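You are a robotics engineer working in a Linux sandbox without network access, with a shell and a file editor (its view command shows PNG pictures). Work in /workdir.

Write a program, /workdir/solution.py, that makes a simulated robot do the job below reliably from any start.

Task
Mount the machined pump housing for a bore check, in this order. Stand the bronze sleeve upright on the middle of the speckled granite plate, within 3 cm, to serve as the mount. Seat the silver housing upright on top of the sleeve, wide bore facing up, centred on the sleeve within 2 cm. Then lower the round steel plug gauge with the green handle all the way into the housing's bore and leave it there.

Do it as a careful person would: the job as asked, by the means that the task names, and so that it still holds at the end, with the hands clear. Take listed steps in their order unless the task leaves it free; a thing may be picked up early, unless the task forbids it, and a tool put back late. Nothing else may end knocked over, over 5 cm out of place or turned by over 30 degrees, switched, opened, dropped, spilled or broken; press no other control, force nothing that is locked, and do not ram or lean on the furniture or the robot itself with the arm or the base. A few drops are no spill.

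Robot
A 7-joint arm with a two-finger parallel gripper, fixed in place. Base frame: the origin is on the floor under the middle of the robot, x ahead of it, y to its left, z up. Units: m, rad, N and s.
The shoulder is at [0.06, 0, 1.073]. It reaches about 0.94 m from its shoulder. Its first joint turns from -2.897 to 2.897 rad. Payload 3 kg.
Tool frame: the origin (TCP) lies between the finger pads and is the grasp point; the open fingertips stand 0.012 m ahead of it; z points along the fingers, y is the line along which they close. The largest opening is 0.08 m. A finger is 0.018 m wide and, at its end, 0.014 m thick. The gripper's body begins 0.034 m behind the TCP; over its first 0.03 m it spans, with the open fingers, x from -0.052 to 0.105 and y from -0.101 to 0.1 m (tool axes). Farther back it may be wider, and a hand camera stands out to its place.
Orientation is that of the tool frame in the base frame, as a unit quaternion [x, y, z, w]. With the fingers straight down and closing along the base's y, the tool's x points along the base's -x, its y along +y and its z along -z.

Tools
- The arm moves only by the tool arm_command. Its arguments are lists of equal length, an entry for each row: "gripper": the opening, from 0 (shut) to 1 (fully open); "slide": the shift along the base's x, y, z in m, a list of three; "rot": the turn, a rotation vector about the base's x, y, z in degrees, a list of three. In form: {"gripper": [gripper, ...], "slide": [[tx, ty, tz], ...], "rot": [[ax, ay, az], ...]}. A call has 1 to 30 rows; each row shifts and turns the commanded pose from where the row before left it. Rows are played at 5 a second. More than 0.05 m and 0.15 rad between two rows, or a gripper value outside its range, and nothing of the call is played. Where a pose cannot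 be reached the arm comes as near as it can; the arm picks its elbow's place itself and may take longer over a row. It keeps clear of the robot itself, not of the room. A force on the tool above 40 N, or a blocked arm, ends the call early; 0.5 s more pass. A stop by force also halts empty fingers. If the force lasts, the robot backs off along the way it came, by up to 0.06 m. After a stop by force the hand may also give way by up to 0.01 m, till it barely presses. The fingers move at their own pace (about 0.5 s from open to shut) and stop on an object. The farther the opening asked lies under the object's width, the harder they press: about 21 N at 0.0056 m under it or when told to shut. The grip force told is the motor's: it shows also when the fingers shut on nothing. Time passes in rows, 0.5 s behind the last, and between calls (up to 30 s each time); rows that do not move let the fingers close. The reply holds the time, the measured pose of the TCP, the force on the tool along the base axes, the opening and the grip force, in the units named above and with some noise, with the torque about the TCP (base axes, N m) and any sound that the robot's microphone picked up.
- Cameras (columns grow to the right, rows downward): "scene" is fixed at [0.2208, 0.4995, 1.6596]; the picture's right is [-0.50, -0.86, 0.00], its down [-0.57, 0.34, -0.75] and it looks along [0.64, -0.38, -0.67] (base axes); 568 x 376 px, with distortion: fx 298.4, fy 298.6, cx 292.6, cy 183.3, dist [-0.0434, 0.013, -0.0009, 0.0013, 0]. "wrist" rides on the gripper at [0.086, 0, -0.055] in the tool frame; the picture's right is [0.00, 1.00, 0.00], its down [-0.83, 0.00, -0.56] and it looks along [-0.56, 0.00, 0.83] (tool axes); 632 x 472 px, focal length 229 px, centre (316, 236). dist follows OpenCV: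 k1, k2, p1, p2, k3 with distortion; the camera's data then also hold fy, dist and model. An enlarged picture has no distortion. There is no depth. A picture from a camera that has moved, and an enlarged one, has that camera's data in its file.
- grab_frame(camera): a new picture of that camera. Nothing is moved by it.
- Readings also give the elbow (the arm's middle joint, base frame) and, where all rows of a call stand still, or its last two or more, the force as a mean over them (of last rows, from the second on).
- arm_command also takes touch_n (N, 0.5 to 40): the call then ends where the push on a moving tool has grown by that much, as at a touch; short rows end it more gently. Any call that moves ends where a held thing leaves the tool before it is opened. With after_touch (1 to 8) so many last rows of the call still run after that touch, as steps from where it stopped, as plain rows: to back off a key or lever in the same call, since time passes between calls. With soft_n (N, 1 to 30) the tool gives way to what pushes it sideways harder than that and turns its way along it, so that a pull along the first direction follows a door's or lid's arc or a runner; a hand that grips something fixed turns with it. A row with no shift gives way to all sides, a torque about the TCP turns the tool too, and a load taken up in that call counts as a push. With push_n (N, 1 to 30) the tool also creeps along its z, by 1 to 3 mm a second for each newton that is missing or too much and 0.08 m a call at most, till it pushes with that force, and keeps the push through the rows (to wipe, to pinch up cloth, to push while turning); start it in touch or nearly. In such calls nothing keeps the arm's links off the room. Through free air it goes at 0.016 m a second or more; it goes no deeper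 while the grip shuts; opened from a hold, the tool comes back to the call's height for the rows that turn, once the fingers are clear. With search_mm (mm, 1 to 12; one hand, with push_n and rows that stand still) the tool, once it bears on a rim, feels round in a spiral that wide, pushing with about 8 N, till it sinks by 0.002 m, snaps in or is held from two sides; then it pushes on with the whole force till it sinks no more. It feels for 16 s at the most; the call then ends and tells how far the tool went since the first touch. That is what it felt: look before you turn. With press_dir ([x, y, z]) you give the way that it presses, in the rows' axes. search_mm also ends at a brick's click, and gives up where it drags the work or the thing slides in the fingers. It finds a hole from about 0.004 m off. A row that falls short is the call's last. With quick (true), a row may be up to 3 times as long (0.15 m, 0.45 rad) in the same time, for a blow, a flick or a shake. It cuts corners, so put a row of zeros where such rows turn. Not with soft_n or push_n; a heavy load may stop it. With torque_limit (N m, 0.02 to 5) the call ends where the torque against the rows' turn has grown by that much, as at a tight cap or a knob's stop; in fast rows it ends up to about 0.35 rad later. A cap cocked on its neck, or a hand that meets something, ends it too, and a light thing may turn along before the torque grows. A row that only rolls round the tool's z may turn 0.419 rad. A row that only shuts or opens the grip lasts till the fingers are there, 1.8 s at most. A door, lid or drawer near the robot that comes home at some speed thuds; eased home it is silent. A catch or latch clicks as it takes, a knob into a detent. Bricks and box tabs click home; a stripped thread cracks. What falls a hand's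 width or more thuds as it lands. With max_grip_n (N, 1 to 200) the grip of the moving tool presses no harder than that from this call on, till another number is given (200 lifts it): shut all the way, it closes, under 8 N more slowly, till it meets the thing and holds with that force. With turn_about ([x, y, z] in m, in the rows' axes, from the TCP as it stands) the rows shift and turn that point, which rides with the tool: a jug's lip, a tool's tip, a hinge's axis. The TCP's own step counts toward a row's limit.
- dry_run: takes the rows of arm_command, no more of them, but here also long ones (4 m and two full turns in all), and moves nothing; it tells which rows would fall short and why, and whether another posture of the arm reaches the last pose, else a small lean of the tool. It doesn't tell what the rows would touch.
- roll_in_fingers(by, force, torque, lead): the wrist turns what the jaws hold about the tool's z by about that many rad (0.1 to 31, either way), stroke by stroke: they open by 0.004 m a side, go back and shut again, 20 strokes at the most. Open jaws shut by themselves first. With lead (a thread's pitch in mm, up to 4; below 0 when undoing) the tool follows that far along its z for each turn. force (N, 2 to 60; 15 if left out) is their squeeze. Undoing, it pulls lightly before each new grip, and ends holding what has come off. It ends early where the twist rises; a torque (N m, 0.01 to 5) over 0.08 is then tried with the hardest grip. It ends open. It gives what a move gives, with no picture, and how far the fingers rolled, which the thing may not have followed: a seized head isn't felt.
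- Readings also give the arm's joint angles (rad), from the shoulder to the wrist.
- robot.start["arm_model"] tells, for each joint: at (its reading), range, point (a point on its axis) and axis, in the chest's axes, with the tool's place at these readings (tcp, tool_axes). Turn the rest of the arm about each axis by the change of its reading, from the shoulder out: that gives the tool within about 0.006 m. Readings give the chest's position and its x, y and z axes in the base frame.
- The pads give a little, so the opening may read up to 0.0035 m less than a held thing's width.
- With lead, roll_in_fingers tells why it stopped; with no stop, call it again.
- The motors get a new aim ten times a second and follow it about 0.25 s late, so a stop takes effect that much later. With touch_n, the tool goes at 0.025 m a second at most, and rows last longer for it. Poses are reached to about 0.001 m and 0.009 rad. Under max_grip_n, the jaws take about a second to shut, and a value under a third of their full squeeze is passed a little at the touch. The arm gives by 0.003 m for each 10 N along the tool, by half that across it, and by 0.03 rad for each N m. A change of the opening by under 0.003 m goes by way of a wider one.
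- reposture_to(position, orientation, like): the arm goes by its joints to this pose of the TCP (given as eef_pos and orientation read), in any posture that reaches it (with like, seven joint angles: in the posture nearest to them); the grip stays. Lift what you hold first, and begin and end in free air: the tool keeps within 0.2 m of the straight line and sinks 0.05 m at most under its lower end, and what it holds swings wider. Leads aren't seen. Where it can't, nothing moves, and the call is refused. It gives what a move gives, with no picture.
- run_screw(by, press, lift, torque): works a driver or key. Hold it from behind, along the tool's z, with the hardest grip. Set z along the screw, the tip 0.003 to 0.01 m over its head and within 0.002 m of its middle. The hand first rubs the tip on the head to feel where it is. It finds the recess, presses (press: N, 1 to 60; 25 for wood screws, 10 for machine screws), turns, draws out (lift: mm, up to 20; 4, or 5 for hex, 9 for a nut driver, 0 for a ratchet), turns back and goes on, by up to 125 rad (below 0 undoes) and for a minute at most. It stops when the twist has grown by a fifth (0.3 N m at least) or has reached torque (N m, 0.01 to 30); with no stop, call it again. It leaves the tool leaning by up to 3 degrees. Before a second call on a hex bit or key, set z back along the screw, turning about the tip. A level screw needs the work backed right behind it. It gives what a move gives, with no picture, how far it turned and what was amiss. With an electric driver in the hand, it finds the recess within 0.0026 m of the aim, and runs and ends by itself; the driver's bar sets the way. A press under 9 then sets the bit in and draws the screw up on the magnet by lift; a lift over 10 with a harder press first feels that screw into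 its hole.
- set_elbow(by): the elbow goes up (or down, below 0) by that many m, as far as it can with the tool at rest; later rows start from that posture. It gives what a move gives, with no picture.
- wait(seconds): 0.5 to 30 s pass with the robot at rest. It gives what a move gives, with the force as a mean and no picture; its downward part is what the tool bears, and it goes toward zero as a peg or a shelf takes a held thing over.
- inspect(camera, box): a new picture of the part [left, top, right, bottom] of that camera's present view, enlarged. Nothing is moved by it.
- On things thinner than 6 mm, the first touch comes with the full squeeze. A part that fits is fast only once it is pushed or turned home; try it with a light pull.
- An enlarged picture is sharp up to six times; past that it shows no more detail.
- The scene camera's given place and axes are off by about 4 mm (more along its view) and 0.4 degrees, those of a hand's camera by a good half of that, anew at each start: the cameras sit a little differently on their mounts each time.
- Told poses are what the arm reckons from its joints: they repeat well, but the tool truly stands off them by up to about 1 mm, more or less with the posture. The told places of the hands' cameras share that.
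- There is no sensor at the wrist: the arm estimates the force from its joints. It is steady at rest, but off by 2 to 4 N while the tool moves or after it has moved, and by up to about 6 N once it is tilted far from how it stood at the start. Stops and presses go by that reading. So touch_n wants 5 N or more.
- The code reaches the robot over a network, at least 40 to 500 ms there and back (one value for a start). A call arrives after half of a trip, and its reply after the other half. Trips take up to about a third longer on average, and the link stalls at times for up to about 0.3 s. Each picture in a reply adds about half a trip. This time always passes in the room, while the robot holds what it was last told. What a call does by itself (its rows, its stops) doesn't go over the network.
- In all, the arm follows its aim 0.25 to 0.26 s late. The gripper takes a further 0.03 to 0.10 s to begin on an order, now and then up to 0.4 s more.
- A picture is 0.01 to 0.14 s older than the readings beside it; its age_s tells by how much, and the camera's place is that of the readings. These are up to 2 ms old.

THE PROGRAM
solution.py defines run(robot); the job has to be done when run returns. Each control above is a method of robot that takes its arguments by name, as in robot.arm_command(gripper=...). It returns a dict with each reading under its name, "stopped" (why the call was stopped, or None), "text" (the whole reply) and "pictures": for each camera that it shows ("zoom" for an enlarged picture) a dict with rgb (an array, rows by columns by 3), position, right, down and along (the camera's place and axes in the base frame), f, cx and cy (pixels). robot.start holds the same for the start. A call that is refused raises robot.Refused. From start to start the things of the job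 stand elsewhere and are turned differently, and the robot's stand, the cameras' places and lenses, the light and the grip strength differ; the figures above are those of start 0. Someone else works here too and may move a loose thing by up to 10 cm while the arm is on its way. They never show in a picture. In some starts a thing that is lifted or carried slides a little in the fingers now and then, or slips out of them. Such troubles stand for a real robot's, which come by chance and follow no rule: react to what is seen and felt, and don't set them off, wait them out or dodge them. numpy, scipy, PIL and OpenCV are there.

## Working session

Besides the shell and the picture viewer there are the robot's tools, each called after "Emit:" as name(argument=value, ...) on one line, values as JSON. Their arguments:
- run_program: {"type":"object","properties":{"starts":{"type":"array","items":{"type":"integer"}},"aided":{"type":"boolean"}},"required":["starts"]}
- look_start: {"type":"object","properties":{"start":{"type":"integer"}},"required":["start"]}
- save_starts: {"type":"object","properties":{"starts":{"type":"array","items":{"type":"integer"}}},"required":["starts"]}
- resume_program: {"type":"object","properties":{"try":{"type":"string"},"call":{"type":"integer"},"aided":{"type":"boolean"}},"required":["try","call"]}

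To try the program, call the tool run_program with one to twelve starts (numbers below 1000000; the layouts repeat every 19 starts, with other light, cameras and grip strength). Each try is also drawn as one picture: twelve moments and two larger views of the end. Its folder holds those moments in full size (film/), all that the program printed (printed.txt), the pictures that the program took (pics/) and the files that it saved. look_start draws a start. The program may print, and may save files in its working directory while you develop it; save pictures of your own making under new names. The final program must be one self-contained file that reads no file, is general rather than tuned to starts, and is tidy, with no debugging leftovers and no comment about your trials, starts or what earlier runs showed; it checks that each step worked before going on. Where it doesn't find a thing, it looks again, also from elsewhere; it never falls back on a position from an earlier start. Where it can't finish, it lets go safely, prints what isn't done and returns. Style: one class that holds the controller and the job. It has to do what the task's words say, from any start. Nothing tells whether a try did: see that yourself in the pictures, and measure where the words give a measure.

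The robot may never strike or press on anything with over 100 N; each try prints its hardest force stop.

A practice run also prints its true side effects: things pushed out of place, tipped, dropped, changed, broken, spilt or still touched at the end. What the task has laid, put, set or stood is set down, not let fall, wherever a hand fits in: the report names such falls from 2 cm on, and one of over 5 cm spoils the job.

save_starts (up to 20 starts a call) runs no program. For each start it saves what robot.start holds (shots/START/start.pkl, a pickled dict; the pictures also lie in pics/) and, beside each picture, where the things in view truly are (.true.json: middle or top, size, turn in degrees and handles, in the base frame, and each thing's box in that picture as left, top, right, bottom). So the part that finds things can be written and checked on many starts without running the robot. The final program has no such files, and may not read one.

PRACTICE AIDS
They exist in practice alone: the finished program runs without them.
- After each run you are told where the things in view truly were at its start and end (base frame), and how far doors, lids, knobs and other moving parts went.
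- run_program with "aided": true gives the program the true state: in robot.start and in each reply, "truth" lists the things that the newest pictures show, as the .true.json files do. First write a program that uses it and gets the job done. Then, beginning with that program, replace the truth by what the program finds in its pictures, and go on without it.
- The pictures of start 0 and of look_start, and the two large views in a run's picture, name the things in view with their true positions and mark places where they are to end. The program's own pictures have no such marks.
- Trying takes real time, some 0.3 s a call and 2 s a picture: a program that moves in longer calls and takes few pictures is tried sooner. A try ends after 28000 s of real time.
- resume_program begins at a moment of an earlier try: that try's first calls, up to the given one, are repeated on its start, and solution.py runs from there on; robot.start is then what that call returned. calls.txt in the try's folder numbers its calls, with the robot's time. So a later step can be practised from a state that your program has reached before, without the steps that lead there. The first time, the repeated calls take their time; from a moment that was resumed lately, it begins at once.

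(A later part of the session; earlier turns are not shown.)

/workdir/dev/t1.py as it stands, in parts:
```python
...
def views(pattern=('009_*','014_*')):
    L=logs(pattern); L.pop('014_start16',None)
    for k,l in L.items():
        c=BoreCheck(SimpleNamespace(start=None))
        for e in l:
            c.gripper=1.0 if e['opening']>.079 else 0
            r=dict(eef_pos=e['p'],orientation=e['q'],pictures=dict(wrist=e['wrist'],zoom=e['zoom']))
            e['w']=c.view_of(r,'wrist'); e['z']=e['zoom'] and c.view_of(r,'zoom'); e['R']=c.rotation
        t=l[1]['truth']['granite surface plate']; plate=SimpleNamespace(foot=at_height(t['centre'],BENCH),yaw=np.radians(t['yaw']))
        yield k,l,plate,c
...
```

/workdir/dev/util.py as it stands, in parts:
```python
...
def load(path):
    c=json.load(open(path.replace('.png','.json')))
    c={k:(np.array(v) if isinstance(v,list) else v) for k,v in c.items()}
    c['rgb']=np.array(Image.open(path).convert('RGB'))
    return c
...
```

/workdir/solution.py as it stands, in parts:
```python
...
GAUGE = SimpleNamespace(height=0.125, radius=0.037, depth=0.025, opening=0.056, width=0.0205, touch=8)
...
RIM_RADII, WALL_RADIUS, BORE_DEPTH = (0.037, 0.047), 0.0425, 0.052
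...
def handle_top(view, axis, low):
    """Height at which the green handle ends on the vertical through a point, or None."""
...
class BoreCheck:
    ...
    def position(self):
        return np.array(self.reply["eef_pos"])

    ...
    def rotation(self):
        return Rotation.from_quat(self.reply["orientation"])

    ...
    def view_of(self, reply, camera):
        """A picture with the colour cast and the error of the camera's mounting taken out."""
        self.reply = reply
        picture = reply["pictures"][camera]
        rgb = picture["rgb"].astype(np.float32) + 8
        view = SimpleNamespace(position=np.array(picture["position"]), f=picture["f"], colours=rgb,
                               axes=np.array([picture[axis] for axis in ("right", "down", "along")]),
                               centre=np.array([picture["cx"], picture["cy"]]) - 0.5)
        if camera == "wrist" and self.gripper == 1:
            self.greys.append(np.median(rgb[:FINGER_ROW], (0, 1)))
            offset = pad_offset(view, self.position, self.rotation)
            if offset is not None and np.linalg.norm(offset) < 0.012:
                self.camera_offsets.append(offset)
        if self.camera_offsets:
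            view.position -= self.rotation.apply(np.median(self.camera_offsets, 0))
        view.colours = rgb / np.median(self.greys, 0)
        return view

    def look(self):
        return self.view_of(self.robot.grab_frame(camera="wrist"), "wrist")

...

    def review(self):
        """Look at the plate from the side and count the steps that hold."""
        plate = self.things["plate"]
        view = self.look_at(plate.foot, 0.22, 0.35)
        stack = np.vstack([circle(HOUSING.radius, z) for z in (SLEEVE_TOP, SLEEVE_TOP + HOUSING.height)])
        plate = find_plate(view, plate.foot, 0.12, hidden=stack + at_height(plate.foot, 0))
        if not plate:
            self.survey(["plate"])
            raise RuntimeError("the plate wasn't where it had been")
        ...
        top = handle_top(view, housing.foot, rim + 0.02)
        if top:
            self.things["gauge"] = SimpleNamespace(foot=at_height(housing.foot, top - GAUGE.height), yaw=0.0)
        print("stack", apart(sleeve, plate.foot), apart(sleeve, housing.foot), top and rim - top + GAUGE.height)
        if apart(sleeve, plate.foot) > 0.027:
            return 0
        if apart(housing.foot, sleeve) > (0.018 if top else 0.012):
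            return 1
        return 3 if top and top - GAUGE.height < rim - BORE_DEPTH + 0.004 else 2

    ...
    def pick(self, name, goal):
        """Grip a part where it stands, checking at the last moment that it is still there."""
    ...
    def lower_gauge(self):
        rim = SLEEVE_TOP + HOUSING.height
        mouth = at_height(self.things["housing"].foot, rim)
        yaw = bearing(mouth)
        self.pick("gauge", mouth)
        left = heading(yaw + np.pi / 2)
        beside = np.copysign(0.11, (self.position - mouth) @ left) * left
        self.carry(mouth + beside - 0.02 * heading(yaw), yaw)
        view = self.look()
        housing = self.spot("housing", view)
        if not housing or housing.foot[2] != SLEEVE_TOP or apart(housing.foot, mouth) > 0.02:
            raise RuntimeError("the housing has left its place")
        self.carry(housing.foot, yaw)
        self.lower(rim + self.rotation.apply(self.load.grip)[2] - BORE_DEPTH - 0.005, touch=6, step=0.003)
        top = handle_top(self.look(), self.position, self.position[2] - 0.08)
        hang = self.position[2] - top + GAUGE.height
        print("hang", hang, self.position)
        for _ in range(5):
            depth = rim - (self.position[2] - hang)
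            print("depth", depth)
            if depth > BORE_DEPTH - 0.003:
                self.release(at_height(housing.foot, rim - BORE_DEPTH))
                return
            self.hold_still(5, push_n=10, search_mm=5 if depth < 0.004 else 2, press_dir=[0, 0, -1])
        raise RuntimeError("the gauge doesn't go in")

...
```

Emit:
run_program(starts=[19,35,20])

```text
start 19: the program crashed; ended at 2 s after 2 calls; force stops 0; side effects: none; picture: runs/016_start19/film.png
truly, at the start (base frame, m): bronze sleeve middle [0.512, -0.065, 0.927], turned 178.0 degrees; granite surface plate middle [0.793, -0.259, 0.925], turned -119.0 degrees; machined pump housing middle [0.841, 0.024, 0.944], turned -73.0 degrees; plug gauge middle [0.698, 0.247, 0.962], turned -26.0 degrees
truly, at the end (base frame, m): bronze sleeve middle [0.512, -0.065, 0.927], turned 178.0 degrees; granite surface plate middle [0.793, -0.259, 0.925], turned -119.0 degrees; machined pump housing middle [0.841, 0.024, 0.944], turned -73.0 degrees; plug gauge middle [0.698, 0.247, 0.962], turned -26.0 degrees
Traceback (most recent call last):
  File "solution.py", line 772, in run
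    BoreCheck(robot).run()
    ~~~~~~~~~~~~~~~~~~~~^^
  File "solution.py", line 758, in run
    self.survey(["plate", *PARTS])
    ~~~~~~~~~~~^^^^^^^^^^^^^^^^^^^
  File "solution.py", line 541, in survey
    view = self.look_at(middle, 0.1, 0.41)
  File "solution.py", line 520, in look_at
    return self.look()
           ~~~~~~~~~^^
  File "solution.py", line 504, in look
    return self.view_of(self.robot.grab_frame(camera="wrist"), "wrist")
           ~~~~~~~~~~~~^^^^^^^^^^^^^^^^^^^^^^^^^^^^^^^^^^^^^^^^^^^^^^^^
  File "solution.py", line 495, in view_of
    offset = pad_offset(view, self.position, self.rotation)
                              ^^^^^^^^^^^^^
  File "solution.py", line 390, in position
    return np.array(self.reply["eef_pos"])
                    ~~~~~~~~~~^^^^^^^^^^^
KeyError: 'eef_pos'

start 35: the program crashed; ended at 3 s after 2 calls; force stops 0; side effects: none; picture: runs/016_start35/film.png
truly, at the start (base frame, m): bronze sleeve middle [0.134, 0.462, 0.927], turned -49.0 degrees; granite surface plate middle [0.493, 0.435, 0.925], turned -46.0 degrees; machined pump housing middle [0.448, 0.701, 0.944], turned 54.0 degrees; plug gauge middle [0.153, 0.728, 0.962], turned -18.0 degrees
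truly, at the end (base frame, m): bronze sleeve middle [0.134, 0.462, 0.927], turned -49.0 degrees; granite surface plate middle [0.493, 0.435, 0.925], turned -46.0 degrees; machined pump housing middle [0.448, 0.701, 0.944], turned 54.0 degrees; plug gauge middle [0.153, 0.728, 0.962], turned -18.0 degrees
Traceback (most recent call last):
  File "solution.py", line 772, in run
    BoreCheck(robot).run()
    ~~~~~~~~~~~~~~~~~~~~^^
  File "solution.py", line 758, in run
    self.survey(["plate", *PARTS])
    ~~~~~~~~~~~^^^^^^^^^^^^^^^^^^^
  File "solution.py", line 541, in survey
    view = self.look_at(middle, 0.1, 0.41)
  File "solution.py", line 520, in look_at
    return self.look()
           ~~~~~~~~~^^
  File "solution.py", line 504, in look
    return self.view_of(self.robot.grab_frame(camera="wrist"), "wrist")
           ~~~~~~~~~~~~^^^^^^^^^^^^^^^^^^^^^^^^^^^^^^^^^^^^^^^^^^^^^^^^
  File "solution.py", line 495, in view_of
    offset = pad_offset(view, self.position, self.rotation)
                              ^^^^^^^^^^^^^
  File "solution.py", line 390, in position
    return np.array(self.reply["eef_pos"])
                    ~~~~~~~~~~^^^^^^^^^^^
KeyError: 'eef_pos'

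start 20: the program crashed; ended at 2 s after 2 calls; force stops 0; side effects: none; picture: runs/016_start20/film.png
truly, at the start (base frame, m): bronze sleeve middle [0.525, -0.072, 0.927], turned -51.0 degrees; granite surface plate middle [0.773, -0.197, 0.925], turned 92.0 degrees; machined pump housing middle [0.893, 0.146, 0.944], turned -65.0 degrees; plug gauge middle [0.641, 0.186, 0.962], turned 169.0 degrees
truly, at the end (base frame, m): bronze sleeve middle [0.525, -0.072, 0.927], turned -51.0 degrees; granite surface plate middle [0.773, -0.197, 0.925], turned 92.0 degrees; machined pump housing middle [0.893, 0.146, 0.944], turned -65.0 degrees; plug gauge middle [0.641, 0.186, 0.962], turned 169.0 degrees; No 2 housing's bore top [0.895, 0.148, 0.934], turned -41.0 degrees
Traceback (most recent call last):
  File "solution.py", line 772, in run
    BoreCheck(robot).run()
    ~~~~~~~~~~~~~~~~~~~~^^
  File "solution.py", line 758, in run
    self.survey(["plate", *PARTS])
    ~~~~~~~~~~~^^^^^^^^^^^^^^^^^^^
  File "solution.py", line 541, in survey
    view = self.look_at(middle, 0.1, 0.41)
  File "solution.py", line 520, in look_at
    return self.look()
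           ~~~~~~~~~^^
  File "solution.py", line 504, in look
    return self.view_of(self.robot.grab_frame(camera="wrist"), "wrist")
           ~~~~~~~~~~~~^^^^^^^^^^^^^^^^^^^^^^^^^^^^^^^^^^^^^^^^^^^^^^^^
  File "solution.py", line 495, in view_of
    offset = pad_offset(view, self.position, self.rotation)
                              ^^^^^^^^^^^^^
  File "solution.py", line 390, in position
    return np.array(self.reply["eef_pos"])
                    ~~~~~~~~~~^^^^^^^^^^^
KeyError: 'eef_pos'
```

```bash
cd /workdir && python3 - <<'E'
s=open('solution.py').read()
s=s.replace("""        self.reply = reply
        picture = reply""","""        picture = reply""")
s=s.replace("""        self.pick("gauge", mouth)
        left""","""        self.pick("gauge", mouth)
        gripped = self.handle_end()
        left""")
s=s.replace("""        top = handle_top(self.look(), self.position, self.position[2] - 0.08)
        hang = self.position[2] - top + GAUGE.height
""","""        hang = self.rotation.apply(self.load.grip)[2] + gripped - self.handle_end()
""")
s=s.replace("""    def review(self):""",'''    def handle_end(self):
        """How far the held gauge's handle stands over the tool."""
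        top = handle_top(self.look(), self.position, self.position[2] - 0.08)
        if top is None:
            raise RuntimeError("the handle isn't seen between the fingers")
        return top - self.position[2]

    def review(self):''')
s=s.replace("rim - BORE_DEPTH + 0.004 else 2","rim - BORE_DEPTH + 0.003 else 2")
open('solution.py','w').write(s)
t=open('dev/t1.py').read()
t=t.replace("            e['w']=c.view_of","            c.reply=r; e['w']=c.view_of")
open('dev/t1.py','w').write(t)
E
```

```text
(no output)
```

Emit:
run_program(starts=[35])

```text
start 35: the program ran to its end; ended at 130 s after 75 calls; force stops 0; side effects: none; picture: runs/017_start35/film.png
truly, at the start (base frame, m): bronze sleeve middle [0.134, 0.462, 0.927], turned -49.0 degrees; granite surface plate middle [0.493, 0.435, 0.925], turned -46.0 degrees; machined pump housing middle [0.448, 0.701, 0.944], turned 54.0 degrees; plug gauge middle [0.153, 0.728, 0.962], turned -18.0 degrees
truly, at the end (base frame, m): bronze sleeve middle [0.495, 0.44, 0.977], turned -85.0 degrees; granite surface plate middle [0.493, 0.435, 0.925], turned -46.0 degrees; machined pump housing middle [0.495, 0.437, 1.048], turned 1.0 degrees; plug gauge middle [0.494, 0.44, 1.102], turned -67.0 degrees
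truly, parts that move: parts scale tare button slides from 0 (shut) to 2 (open) mm: -0 at the start, -0 to -0 on the way, -0 at the end
sleeve True 0.007662684848302148
stack 0.0076019922241216936 0.0023398613788200664 None
hang 0.10090787948368157 [0.4935 0.4406 1.1731]
depth 0.019807879483681567
depth 0.05170787948368161
stack 0.0073805369343536075 0.0018800642412872322 0.053099782115016536
Done: the sleeve stands on the middle of the plate
Done: the housing is seated on the sleeve
Done: the gauge is all the way in the bore
```

View /workdir/runs/017_start35/film.png

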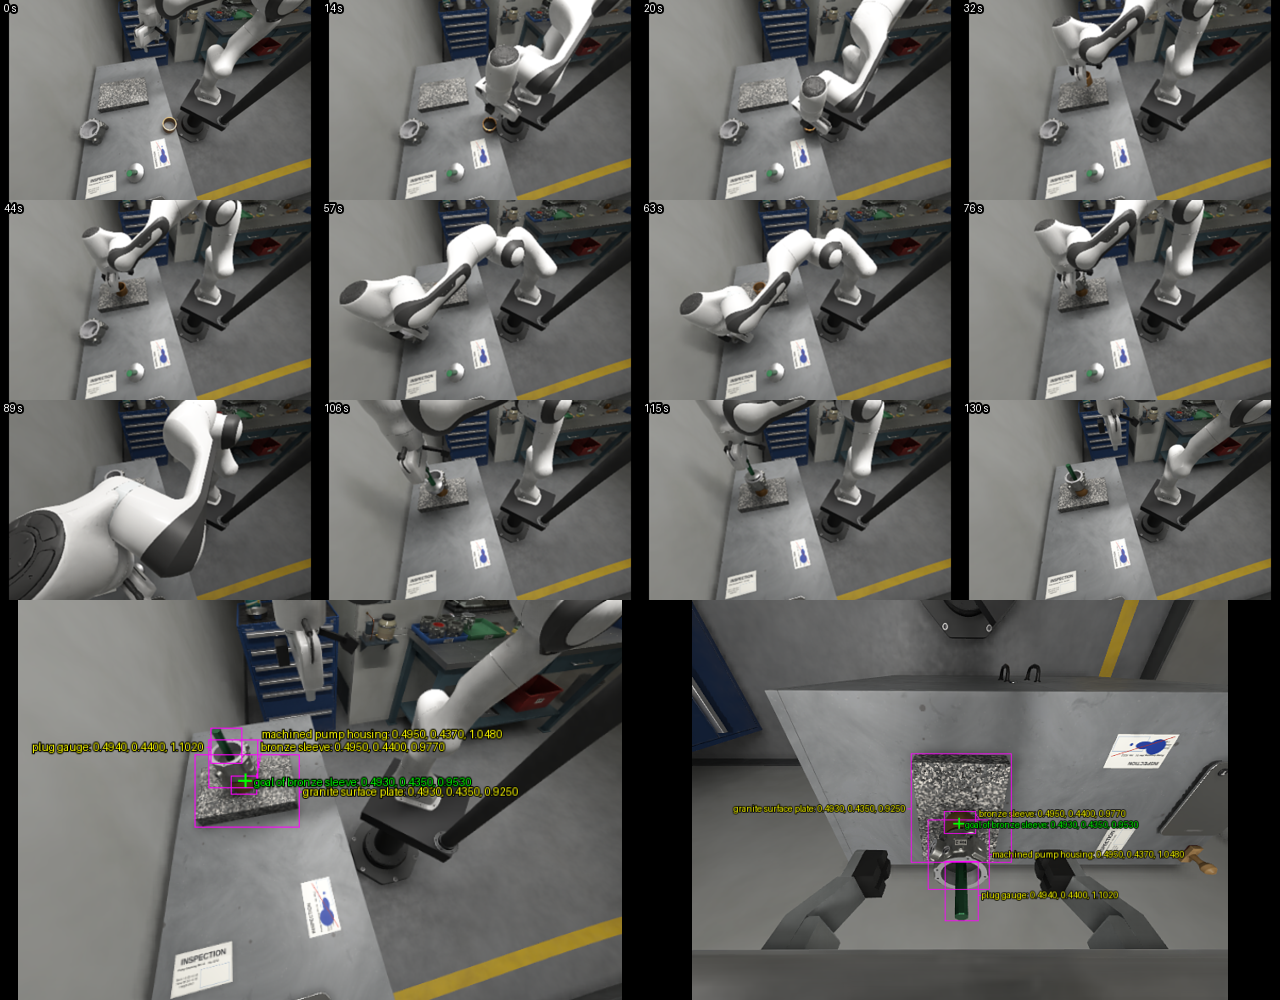

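```bash
cd /workdir && cut -c1-170 runs/017_start35/calls.txt; ls runs/017_start35 runs/017_start35/pics | head -80
```

```text
1 2.0 s arm_command
2 2.3 s grab_frame
3 4.0 s inspect
4 6.4 s arm_command
5 6.7 s grab_frame
6 7.2 s inspect
7 7.6 s inspect
8 10.5 s arm_command
9 10.8 s grab_frame
10 11.3 s inspect
11 13.9 s arm_command
12 14.2 s grab_frame
13 14.6 s inspect
14 16.4 s arm_command
15 19.7 s arm_command
16 19.9 s grab_frame
17 21.1 s arm_command
18 23.9 s arm_command
19 25.5 s arm_command
20 31.7 s arm_command
21 32.0 s grab_frame
22 36.0 s arm_command
23 38.1 s arm_command
24 39.7 s arm_command
25 41.1 s arm_command
26 42.7 s arm_command
27 44.3 s arm_command
28 47.1 s arm_command
29 47.3 s grab_frame
30 47.9 s inspect
31 51.5 s arm_command
32 51.8 s grab_frame
33 52.4 s inspect
34 55.3 s arm_command
35 57.2 s arm_command
36 57.4 s grab_frame
37 58.6 s arm_command
38 61.5 s arm_command
39 63.1 s arm_command
40 69.3 s arm_command
41 69.6 s grab_frame
42 70.0 s inspect
43 73.6 s arm_command
44 75.8 s arm_command
45 77.6 s arm_command
46 79.2 s arm_command
47 80.8 s arm_command
48 82.4 s arm_command
49 84.8 s arm_command
50 85.0 s grab_frame
51 85.6 s inspect
52 89.5 s arm_command
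53 89.7 s grab_frame
54 90.2 s inspect
55 92.4 s arm_command
56 93.3 s arm_command
57 93.6 s grab_frame
58 94.8 s arm_command
59 97.8 s arm_command
60 99.5 s arm_command
61 99.8 s grab_frame
62 106.2 s arm_command
63 106.4 s grab_frame
64 107.3 s inspect
65 111.1 s arm_command
66 114.7 s arm_command
67 116.4 s arm_command
68 117.9 s arm_command
69 118.2 s grab_frame
70 123.8 s arm_command
71 125.4 s arm_command
72 127.0 s arm_command
73 129.4 s arm_command
74 129.7 s grab_frame
75 130.2 s inspect
runs/017_start35:
calls.txt
film
film.png
pics
printed.txt
solution.py

runs/017_start35/pics:
000_scene.json
000_scene.png
000_wrist.json
000_wrist.png
002_wrist.json
002_wrist.png
003_zoom.json
003_zoom.png
006_wrist.json
006_wrist.png
007_zoom.json
007_zoom.png
008_zoom.json
008_zoom.png
010_wrist.json
010_wrist.png
011_zoom.json
011_zoom.png
014_wrist.json
014_wrist.png
015_zoom.json
015_zoom.png
019_wrist.json
019_wrist.png
026_wrist.json
026_wrist.png
036_wrist.json
036_wrist.png
037_zoom.json
037_zoom.png
040_wrist.json
040_wrist.png
041_zoom.json
041_zoom.png
045_wrist.json
045_wrist.png
052_wrist.json
052_wrist.png
053_zoom.json
053_zoom.png
063_wrist.json
063_wrist.png
064_zoom.json
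064_zoom.png
067_wrist.json
067_wrist.png
068_zoom.json
068_zoom.png
071_wrist.json
071_wrist.png
076_wrist.json
076_wrist.png
079_wrist.json
079_wrist.png
080_zoom.json
080_zoom.png
086_wrist.json
086_wrist.png
092_wrist.json
092_wrist.png
093_zoom.json
093_zoom.png
```

Emit:
run_program(starts=[38,39,40,41,42,43,44,45,46,47,48,49])

```text
start 38: the program ran to its end; ended at 109 s after 70 calls; force stops 0; side effects: none; picture: runs/018_start38/film.png
truly, at the start (base frame, m): bronze sleeve middle [0.512, -0.065, 0.927], turned 178.0 degrees; granite surface plate middle [0.793, -0.259, 0.925], turned -119.0 degrees; machined pump housing middle [0.841, 0.024, 0.944], turned -73.0 degrees; plug gauge middle [0.698, 0.247, 0.962], turned -26.0 degrees
truly, at the end (base frame, m): bronze sleeve middle [0.788, -0.261, 0.977], turned 167.0 degrees; granite surface plate middle [0.793, -0.259, 0.925], turned -119.0 degrees; machined pump housing middle [0.786, -0.262, 1.048], turned -75.0 degrees; plug gauge middle [0.788, -0.26, 1.102], turned -88.0 degrees
truly, parts that move: parts scale tare button slides from 0 (shut) to 2 (open) mm: -0 at the start, -0 to -0 on the way, -0 at the end
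sleeve True 0.005720672663480853
stack 0.0056641084161987865 0.0011362610480052308 None
hang 0.09995503722985635 [ 0.7872 -0.2601  1.1834]
depth 0.0085550372298564
depth 0.05225503722985647
stack 0.002639529288724377 0.00112796899609406 0.05322885329377902
Done: the sleeve stands on the middle of the plate
Done: the housing is seated on the sleeve
Done: the gauge is all the way in the bore

start 39: the program ran to its end; ended at 153 s after 69 calls; force stops 0; side effects: none; picture: runs/018_start39/film.png
truly, at the start (base frame, m): bronze sleeve middle [0.525, -0.072, 0.927], turned -50.0 degrees; granite surface plate middle [0.773, -0.197, 0.925], turned 92.0 degrees; machined pump housing middle [0.893, 0.146, 0.944], turned -65.0 degrees; plug gauge middle [0.641, 0.186, 0.962], turned 169.0 degrees; blotted card middle [0.6, 0.3, 0.9], its own corners [[0.562, 0.363, 0.9], [0.562, 0.237, 0.9], [0.638, 0.236, 0.9], [0.638, 0.363, 0.9]], 100% lying open
truly, at the end (base frame, m): bronze sleeve middle [0.776, -0.202, 0.977], turned -57.0 degrees; granite surface plate middle [0.773, -0.197, 0.925], turned 92.0 degrees; machined pump housing middle [0.776, -0.205, 1.048], turned -72.0 degrees; plug gauge middle [0.778, -0.203, 1.102], turned 137.0 degrees
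truly, parts that move: parts scale tare button slides from 0 (shut) to 2 (open) mm: -0 at the start, -0 to -0 on the way, -0 at the end
sleeve True 0.010127553639404863
stack 0.012654774906234909 0.0010389052395587102 None
hang 0.0999089652657233 [ 0.7773 -0.2009  1.1918]
depth 0.00010896526572334864
depth 0.005008965265723253
depth 0.006708965265723288
depth 0.049908965265723415
stack 0.012954391560491904 0.001492521989216815 0.052432306687510755
Done: the sleeve stands on the middle of the plate
Done: the housing is seated on the sleeve
Done: the gauge is all the way in the bore

start 40: the program ran to its end; ended at 150 s after 89 calls; force stops 0; side effects: none; picture: runs/018_start40/film.png
truly, at the start (base frame, m): bronze sleeve middle [0.441, 0.398, 0.927], turned -48.0 degrees; granite surface plate middle [0.672, 0.257, 0.925], turned 22.0 degrees; machined pump housing middle [0.583, 0.575, 0.944], turned -54.0 degrees; plug gauge middle [0.361, 0.658, 0.962], turned 116.0 degrees; No 2 housing's bore top [0.585, 0.578, 0.934], turned -30.0 degrees; blotted card middle [0.177, 0.601, 0.9], its own corners [[0.105, 0.619, 0.9], [0.195, 0.529, 0.9], [0.249, 0.583, 0.9], [0.159, 0.673, 0.9]], 100% lying open; parts scale tare button middle [0.101, 0.732, 0.919], slid to -0.0 (shut 0.0, open 0.002)
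truly, at the end (base frame, m): bronze sleeve middle [0.673, 0.256, 0.977], turned -72.0 degrees; granite surface plate middle [0.672, 0.257, 0.925], turned 22.0 degrees; machined pump housing middle [0.673, 0.255, 1.048], turned -112.0 degrees; plug gauge middle [0.676, 0.255, 1.102], turned 89.0 degrees
truly, parts that move: parts scale tare button slides from 0 (shut) to 2 (open) mm: -0 at the start, -0 to -0 on the way, -0 at the end
sleeve True 0.008158072653089127
Setback: the housing slipped out of the fingers
sleeve True 0.00782589291593123
stack 0.007532467544066766 0.003037719892165085 None
hang 0.10053442200666593 [0.6758 0.2544 1.1842]
depth 0.00833442200666612
depth 0.05203442200666597
stack 0.007417570409400366 0.0029329104516671975 0.05289098588247154
Done: the sleeve stands on the middle of the plate
Done: the housing is seated on the sleeve
Done: the gauge is all the way in the bore

start 41: the program ran to its end; ended at 151 s after 90 calls; force stops 0; side effects: none; picture: runs/018_start41/film.png
truly, at the start (base frame, m): bronze sleeve middle [0.249, 0.356, 0.927], turned -179.0 degrees; granite surface plate middle [0.629, 0.12, 0.925], turned -51.0 degrees; machined pump housing middle [0.59, 0.477, 0.944], turned 8.0 degrees; plug gauge middle [0.43, 0.389, 0.962], turned -73.0 degrees; No 2 housing's bore top [0.588, 0.48, 0.934], turned 32.0 degrees; parts scale tare button middle [0.028, 0.629, 0.919], slid to -0.0 (shut 0.0, open 0.002); blotted card middle [0.141, 0.566, 0.9], its own corners [[0.07, 0.584, 0.9], [0.159, 0.494, 0.9], [0.213, 0.548, 0.9], [0.123, 0.637, 0.9]], 100% lying open; parts scale middle [0.05, 0.729, 0.909], turned -45.0 degrees; inspection card middle [0.287, 0.711, 0.901], turned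 -135.0 degrees; rubber stamp middle [0.138, 0.916, 0.939], turned -135.0 degrees
truly, at the end (base frame, m): bronze sleeve middle [0.626, 0.123, 0.977], turned 131.0 degrees; granite surface plate middle [0.629, 0.12, 0.925], turned -51.0 degrees; machined pump housing middle [0.625, 0.121, 1.048], turned -33.0 degrees; plug gauge middle [0.626, 0.123, 1.102], turned -146.0 degrees
truly, parts that move: parts scale tare button slides from 0 (shut) to 2 (open) mm: -0 at the start, -0 to -0 on the way, -0 at the end
sleeve True 0.00541672412671876
stack 0.005055101591624449 0.0013042499017660912 None
Setback: no proper grip on the gauge
stack 0.004911603890055382 0.0011824093111698463 None
hang 0.10089716056637908 [0.6256 0.1242 1.1859]
depth 0.006997160566379224
depth 0.05229716056637912
stack 0.004666023187881957 0.0014288472147057267 0.052653690670778186
Done: the sleeve stands on the middle of the plate
Done: the housing is seated on the sleeve
Done: the gauge is all the way in the bore

start 42: the program ran to its end; ended at 136 s after 82 calls; force stops 0; side effects: none; picture: runs/018_start42/film.png
truly, at the start (base frame, m): bronze sleeve middle [0.409, 0.288, 0.927], turned -132.0 degrees; granite surface plate middle [0.734, 0.344, 0.925], turned 33.0 degrees; machined pump housing middle [0.5, 0.582, 0.944], turned 114.0 degrees; plug gauge middle [0.282, 0.467, 0.962], turned -117.0 degrees; No 2 housing's bore top [0.498, 0.58, 0.934], turned 138.0 degrees; blotted card middle [0.177, 0.601, 0.9], its own corners [[0.105, 0.619, 0.9], [0.195, 0.529, 0.9], [0.249, 0.583, 0.9], [0.159, 0.673, 0.9]], 100% lying open
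truly, at the end (base frame, m): bronze sleeve middle [0.734, 0.347, 0.977], turned -145.0 degrees; granite surface plate middle [0.734, 0.344, 0.925], turned 33.0 degrees; machined pump housing middle [0.736, 0.348, 1.048], turned 64.0 degrees; plug gauge middle [0.733, 0.348, 1.102], turned -175.0 degrees
truly, parts that move: parts scale tare button slides from 0 (shut) to 2 (open) mm: -0 at the start, -0 to -0 on the way, -0 at the end
sleeve True 0.0053904848483937815
Setback: the housing slipped out of the fingers
sleeve True 0.005550772520014262
stack 0.005408103311630041 0.001151175074954031 None
hang 0.09969882741239368 [0.7329 0.3483 1.1401]
depth 0.051598827412393966
stack 0.004951650819097613 0.0012880541797459714 0.0530539878387426
Done: the sleeve stands on the middle of the plate
Done: the housing is seated on the sleeve
Done: the gauge is all the way in the bore

start 43: the program ran to its end; ended at 306 s after 200 calls; force stops 0; side effects: none; picture: runs/018_start43/film.png
truly, at the start (base frame, m): bronze sleeve middle [0.421, 0.47, 0.927], turned 125.0 degrees; granite surface plate middle [0.631, 0.266, 0.925], turned 152.0 degrees; machined pump housing middle [0.576, 0.543, 0.944], turned 149.0 degrees; plug gauge middle [0.455, 0.725, 0.962], turned 136.0 degrees; No 2 housing's bore top [0.576, 0.54, 0.934], turned 173.0 degrees
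truly, at the end (base frame, m): bronze sleeve middle [0.633, 0.266, 0.977], turned 98.0 degrees; granite surface plate middle [0.631, 0.266, 0.925], turned 152.0 degrees; machined pump housing middle [0.634, 0.267, 1.048], turned 151.0 degrees; plug gauge middle [0.455, 0.725, 0.962], turned 136.0 degrees; No 2 housing's bore top [0.634, 0.264, 1.038], turned 175.0 degrees
sleeve True 0.004343164765327764
stack 0.004084350590985808 0.002343247727740379 None
Setback: the arm can't get there
stack 0.0038795972585459275 0.00232659435633303 None
Setback: the arm can't get there
stack 0.004005638037232172 0.0023455925320938274 None
Setback: the arm can't get there
stack 0.004273858630947177 0.002308509145381122 None
Setback: the arm can't get there
stack 0.004106665159877275 0.0021105674233317 None
Setback: the arm can't get there
stack 0.003933378910695771 0.002206778476725565 None
Setback: the arm can't get there
stack 0.0039101427602081205 0.0021819780278048593 None
Setback: the arm can't get there
stack 0.003799724685583418 0.002217658311803156 None
Setback: the arm can't get there
stack 0.0037325613127116805 0.002359677530943674 None
Setback: the arm can't get there
stack 0.003822470442975622 0.0023789073013988607 None
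Setback: the arm can't get there
stack 0.0038385671321701617 0.002143837549985065 None
Setback: the arm can't get there
stack 0.003859829770652838 0.002167747381471717 None
Setback: the arm can't get there
Done: the sleeve stands on the middle of the plate
Done: the housing is seated on the sleeve
NOT done: the gauge is all the way in the bore

start 44: the program ran to its end; ended at 125 s after 69 calls; force stops 0; side effects: none; picture: runs/018_start44/film.png
truly, at the start (base frame, m): bronze sleeve middle [0.364, 0.342, 0.927], turned 168.0 degrees; granite surface plate middle [0.723, 0.272, 0.925], turned 146.0 degrees; machined pump housing middle [0.467, 0.521, 0.944], turned -6.0 degrees; plug gauge middle [0.26, 0.465, 0.962], turned -27.0 degrees; No 2 housing's bore top [0.466, 0.524, 0.934], turned 18.0 degrees; blotted card middle [0.177, 0.601, 0.9], its own corners [[0.105, 0.619, 0.9], [0.195, 0.529, 0.9], [0.249, 0.583, 0.9], [0.159, 0.673, 0.9]], 100% lying open; parts scale tare button middle [0.083, 0.684, 0.919], slid to -0.0 (shut 0.0, open 0.002)
truly, at the end (base frame, m): bronze sleeve middle [0.729, 0.27, 0.977], turned 140.0 degrees; granite surface plate middle [0.723, 0.272, 0.925], turned 146.0 degrees; machined pump housing middle [0.734, 0.267, 1.048], turned -32.0 degrees; plug gauge middle [0.734, 0.27, 1.102], turned -90.0 degrees; No 2 housing's bore top [0.734, 0.27, 1.038], turned -8.0 degrees
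truly, parts that move: parts scale tare button slides from 0 (shut) to 2 (open) mm: -0 at the start, -0 to -0 on the way, -0 at the end
sleeve True 0.00812228186747573
stack 0.007967228709809713 0.0011918901737336689 None
hang 0.0998940030685535 [0.7274 0.2719 1.1907]
depth 0.0011940030685535508
depth 0.05079400306855364
stack 0.008005582472168564 0.005601415898577954 0.0523028463680828
Done: the sleeve stands on the middle of the plate
Done: the housing is seated on the sleeve
Done: the gauge is all the way in the bore

start 45: the program ran to its end; ended at 140 s after 94 calls; force stops 0; side effects: none; picture: runs/018_start45/film.png
truly, at the start (base frame, m): bronze sleeve middle [0.324, 0.468, 0.927], turned -172.0 degrees; granite surface plate middle [0.716, 0.346, 0.925], turned -22.0 degrees; machined pump housing middle [0.495, 0.657, 0.944], turned -165.0 degrees; plug gauge middle [0.28, 0.603, 0.962], turned 33.0 degrees; No 2 housing's bore top [0.496, 0.655, 0.934], turned -141.0 degrees; blotted card middle [0.141, 0.636, 0.9], its own corners [[0.07, 0.654, 0.9], [0.159, 0.565, 0.9], [0.213, 0.618, 0.9], [0.123, 0.708, 0.9]], 100% lying open
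truly, at the end (base frame, m): bronze sleeve middle [0.718, 0.348, 0.977], turned 156.0 degrees; granite surface plate middle [0.716, 0.346, 0.925], turned -22.0 degrees; machined pump housing middle [0.719, 0.351, 1.048], turned 163.0 degrees; plug gauge middle [0.719, 0.348, 1.102], turned 4.0 degrees
truly, parts that move: parts scale tare button slides from 0 (shut) to 2 (open) mm: -0 at the start, -0 to -0 on the way, -0 at the end
sleeve True 0.0017306382046387045
stack 0.0018284471330141474 0.0008084259803222746 None
Setback: the gauge slipped out of the fingers
stack 0.0019908870684207966 0.0008310481269508246 None
hang 0.10028827259281746 [0.7207 0.3455 1.1923]
depth -1.1727407182471339e-05
depth 0.051888272592817364
stack 0.0021415218576008783 0.000787245680477656 0.052475582078661764
Done: the sleeve stands on the middle of the plate
Done: the housing is seated on the sleeve
Done: the gauge is all the way in the bore

start 46: the program ran to its end; ended at 114 s after 70 calls; force stops 0; side effects: none; picture: runs/018_start46/film.png
truly, at the start (base frame, m): bronze sleeve middle [0.354, 0.255, 0.927], turned -166.0 degrees; granite surface plate middle [0.632, 0.387, 0.925], turned 60.0 degrees; machined pump housing middle [0.395, 0.613, 0.944], turned 162.0 degrees; plug gauge middle [0.197, 0.414, 0.962], turned 75.0 degrees; No 2 housing's bore top [0.395, 0.61, 0.934], turned -174.0 degrees; blotted card middle [0.141, 0.566, 0.9], its own corners [[0.07, 0.584, 0.9], [0.159, 0.494, 0.9], [0.213, 0.548, 0.9], [0.123, 0.637, 0.9]], 100% lying open; inspection card middle [0.296, 0.72, 0.901], turned -135.0 degrees
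truly, at the end (base frame, m): bronze sleeve middle [0.636, 0.39, 0.977], turned -173.0 degrees; granite surface plate middle [0.632, 0.387, 0.925], turned 60.0 degrees; machined pump housing middle [0.636, 0.392, 1.048], turned 160.0 degrees; plug gauge middle [0.636, 0.389, 1.102], turned 57.0 degrees; No 2 housing's bore top [0.636, 0.389, 1.038], turned -176.0 degrees
truly, parts that move: parts scale tare button slides from 0 (shut) to 2 (open) mm: -0 at the start, -0 to -0 on the way, -0 at the end
sleeve True 0.005625405849017842
stack 0.007445562845840297 0.0013471293443957774 None
hang 0.10007124084615629 [0.6349 0.3908 1.1915]
depth 0.0005712408461564511
depth 0.0525712408461565
stack 0.007420163335795374 0.001574779689478025 0.0529340477128879
Done: the sleeve stands on the middle of the plate
Done: the housing is seated on the sleeve
Done: the gauge is all the way in the bore

start 47: the program ran to its end; ended at 131 s after 90 calls; force stops 0; side effects: none; picture: runs/018_start47/film.png
truly, at the start (base frame, m): bronze sleeve middle [0.463, 0.39, 0.927], turned -158.0 degrees; granite surface plate middle [0.61, 0.185, 0.925], turned 127.0 degrees; machined pump housing middle [0.524, 0.534, 0.944], turned -60.0 degrees; plug gauge middle [0.3, 0.547, 0.962], turned 177.0 degrees; No 2 housing's bore top [0.526, 0.536, 0.934], turned -36.0 degrees
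truly, at the end (base frame, m): bronze sleeve middle [0.619, 0.187, 0.977], turned 177.0 degrees; granite surface plate middle [0.61, 0.185, 0.925], turned 127.0 degrees; machined pump housing middle [0.616, 0.186, 1.048], turned -115.0 degrees; plug gauge middle [0.619, 0.186, 1.102], turned 131.0 degrees
truly, parts that move: parts scale tare button slides from 0 (shut) to 2 (open) mm: -0 at the start, -0 to -0 on the way, -0 at the end
sleeve True 0.014024325968256632
stack 0.01706377779812076 0.0011237153119646236 None
Setback: the gauge slipped out of the fingers
stack 0.01752749588989559 0.0010056417344462307 None
hang 0.10079102862360101 [0.6192 0.1863 1.1403]
depth 0.05249102862360111
stack 0.01715071943666572 0.0010033739280325275 0.05272411060900972
Done: the sleeve stands on the middle of the plate
Done: the housing is seated on the sleeve
Done: the gauge is all the way in the bore

start 48: the program ran to its end; ended at 129 s after 87 calls; force stops 0; side effects: none; picture: runs/018_start48/film.png
truly, at the start (base frame, m): bronze sleeve middle [0.638, 0.41, 0.927], turned -93.0 degrees; granite surface plate middle [0.716, 0.166, 0.925], turned 155.0 degrees; machined pump housing middle [0.527, 0.648, 0.944], turned 166.0 degrees; plug gauge middle [0.463, 0.359, 0.962], turned -32.0 degrees; No 2 housing's bore top [0.527, 0.645, 0.934], turned -170.0 degrees; blotted card middle [0.212, 0.566, 0.9], its own corners [[0.14, 0.584, 0.9], [0.23, 0.494, 0.9], [0.284, 0.548, 0.9], [0.194, 0.637, 0.9]], 100% lying open
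truly, at the end (base frame, m): bronze sleeve middle [0.719, 0.162, 0.977], turned -115.0 degrees; granite surface plate middle [0.716, 0.166, 0.925], turned 155.0 degrees; machined pump housing middle [0.719, 0.163, 1.048], turned 140.0 degrees; plug gauge middle [0.718, 0.16, 1.102], turned -54.0 degrees
truly, parts that move: parts scale tare button slides from 0 (shut) to 2 (open) mm: -0 at the start, -0 to -0 on the way, -0 at the end
sleeve True 0.0007363466100302683
Setback: the housing slipped out of the fingers
sleeve True 0.0007382395853803822
stack 0.0005097883319872898 0.0025067335830470756 None
hang 0.09994715075982381 [0.7178 0.1602 1.1677]
depth 0.024247150759823866
depth 0.051947150759823923
stack 0.0007250878067845141 0.0027861474850897996 0.053092582684384215
Done: the sleeve stands on the middle of the plate
Done: the housing is seated on the sleeve
Done: the gauge is all the way in the bore

start 49: the program ran to its end; ended at 119 s after 71 calls; force stops 0; side effects: none; picture: runs/018_start49/film.png
truly, at the start (base frame, m): bronze sleeve middle [0.393, 0.354, 0.927], turned -81.0 degrees; granite surface plate middle [0.8, 0.361, 0.925], turned 82.0 degrees; machined pump housing middle [0.462, 0.667, 0.944], turned 58.0 degrees; plug gauge middle [0.527, 0.494, 0.962], turned 155.0 degrees; blotted card middle [0.212, 0.636, 0.9], its own corners [[0.14, 0.654, 0.9], [0.23, 0.565, 0.9], [0.284, 0.618, 0.9], [0.194, 0.708, 0.9]], 100% lying open
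truly, at the end (base frame, m): bronze sleeve middle [0.794, 0.36, 0.977], turned -102.0 degrees; granite surface plate middle [0.8, 0.361, 0.925], turned 82.0 degrees; machined pump housing middle [0.798, 0.36, 1.048], turned 62.0 degrees; plug gauge middle [0.795, 0.361, 1.102], turned 138.0 degrees
sleeve True 0.008433825038084992
stack 0.008239980693100994 0.0005730726357208951 None
hang 0.10044856961719978 [0.7947 0.3595 1.1812]
depth 0.011248569617199777
depth 0.05184856961719975
stack 0.007752606163823408 0.0011461644951520863 0.05319535036437495
Done: the sleeve stands on the middle of the plate
Done: the housing is seated on the sleeve
Done: the gauge is all the way in the bore
```

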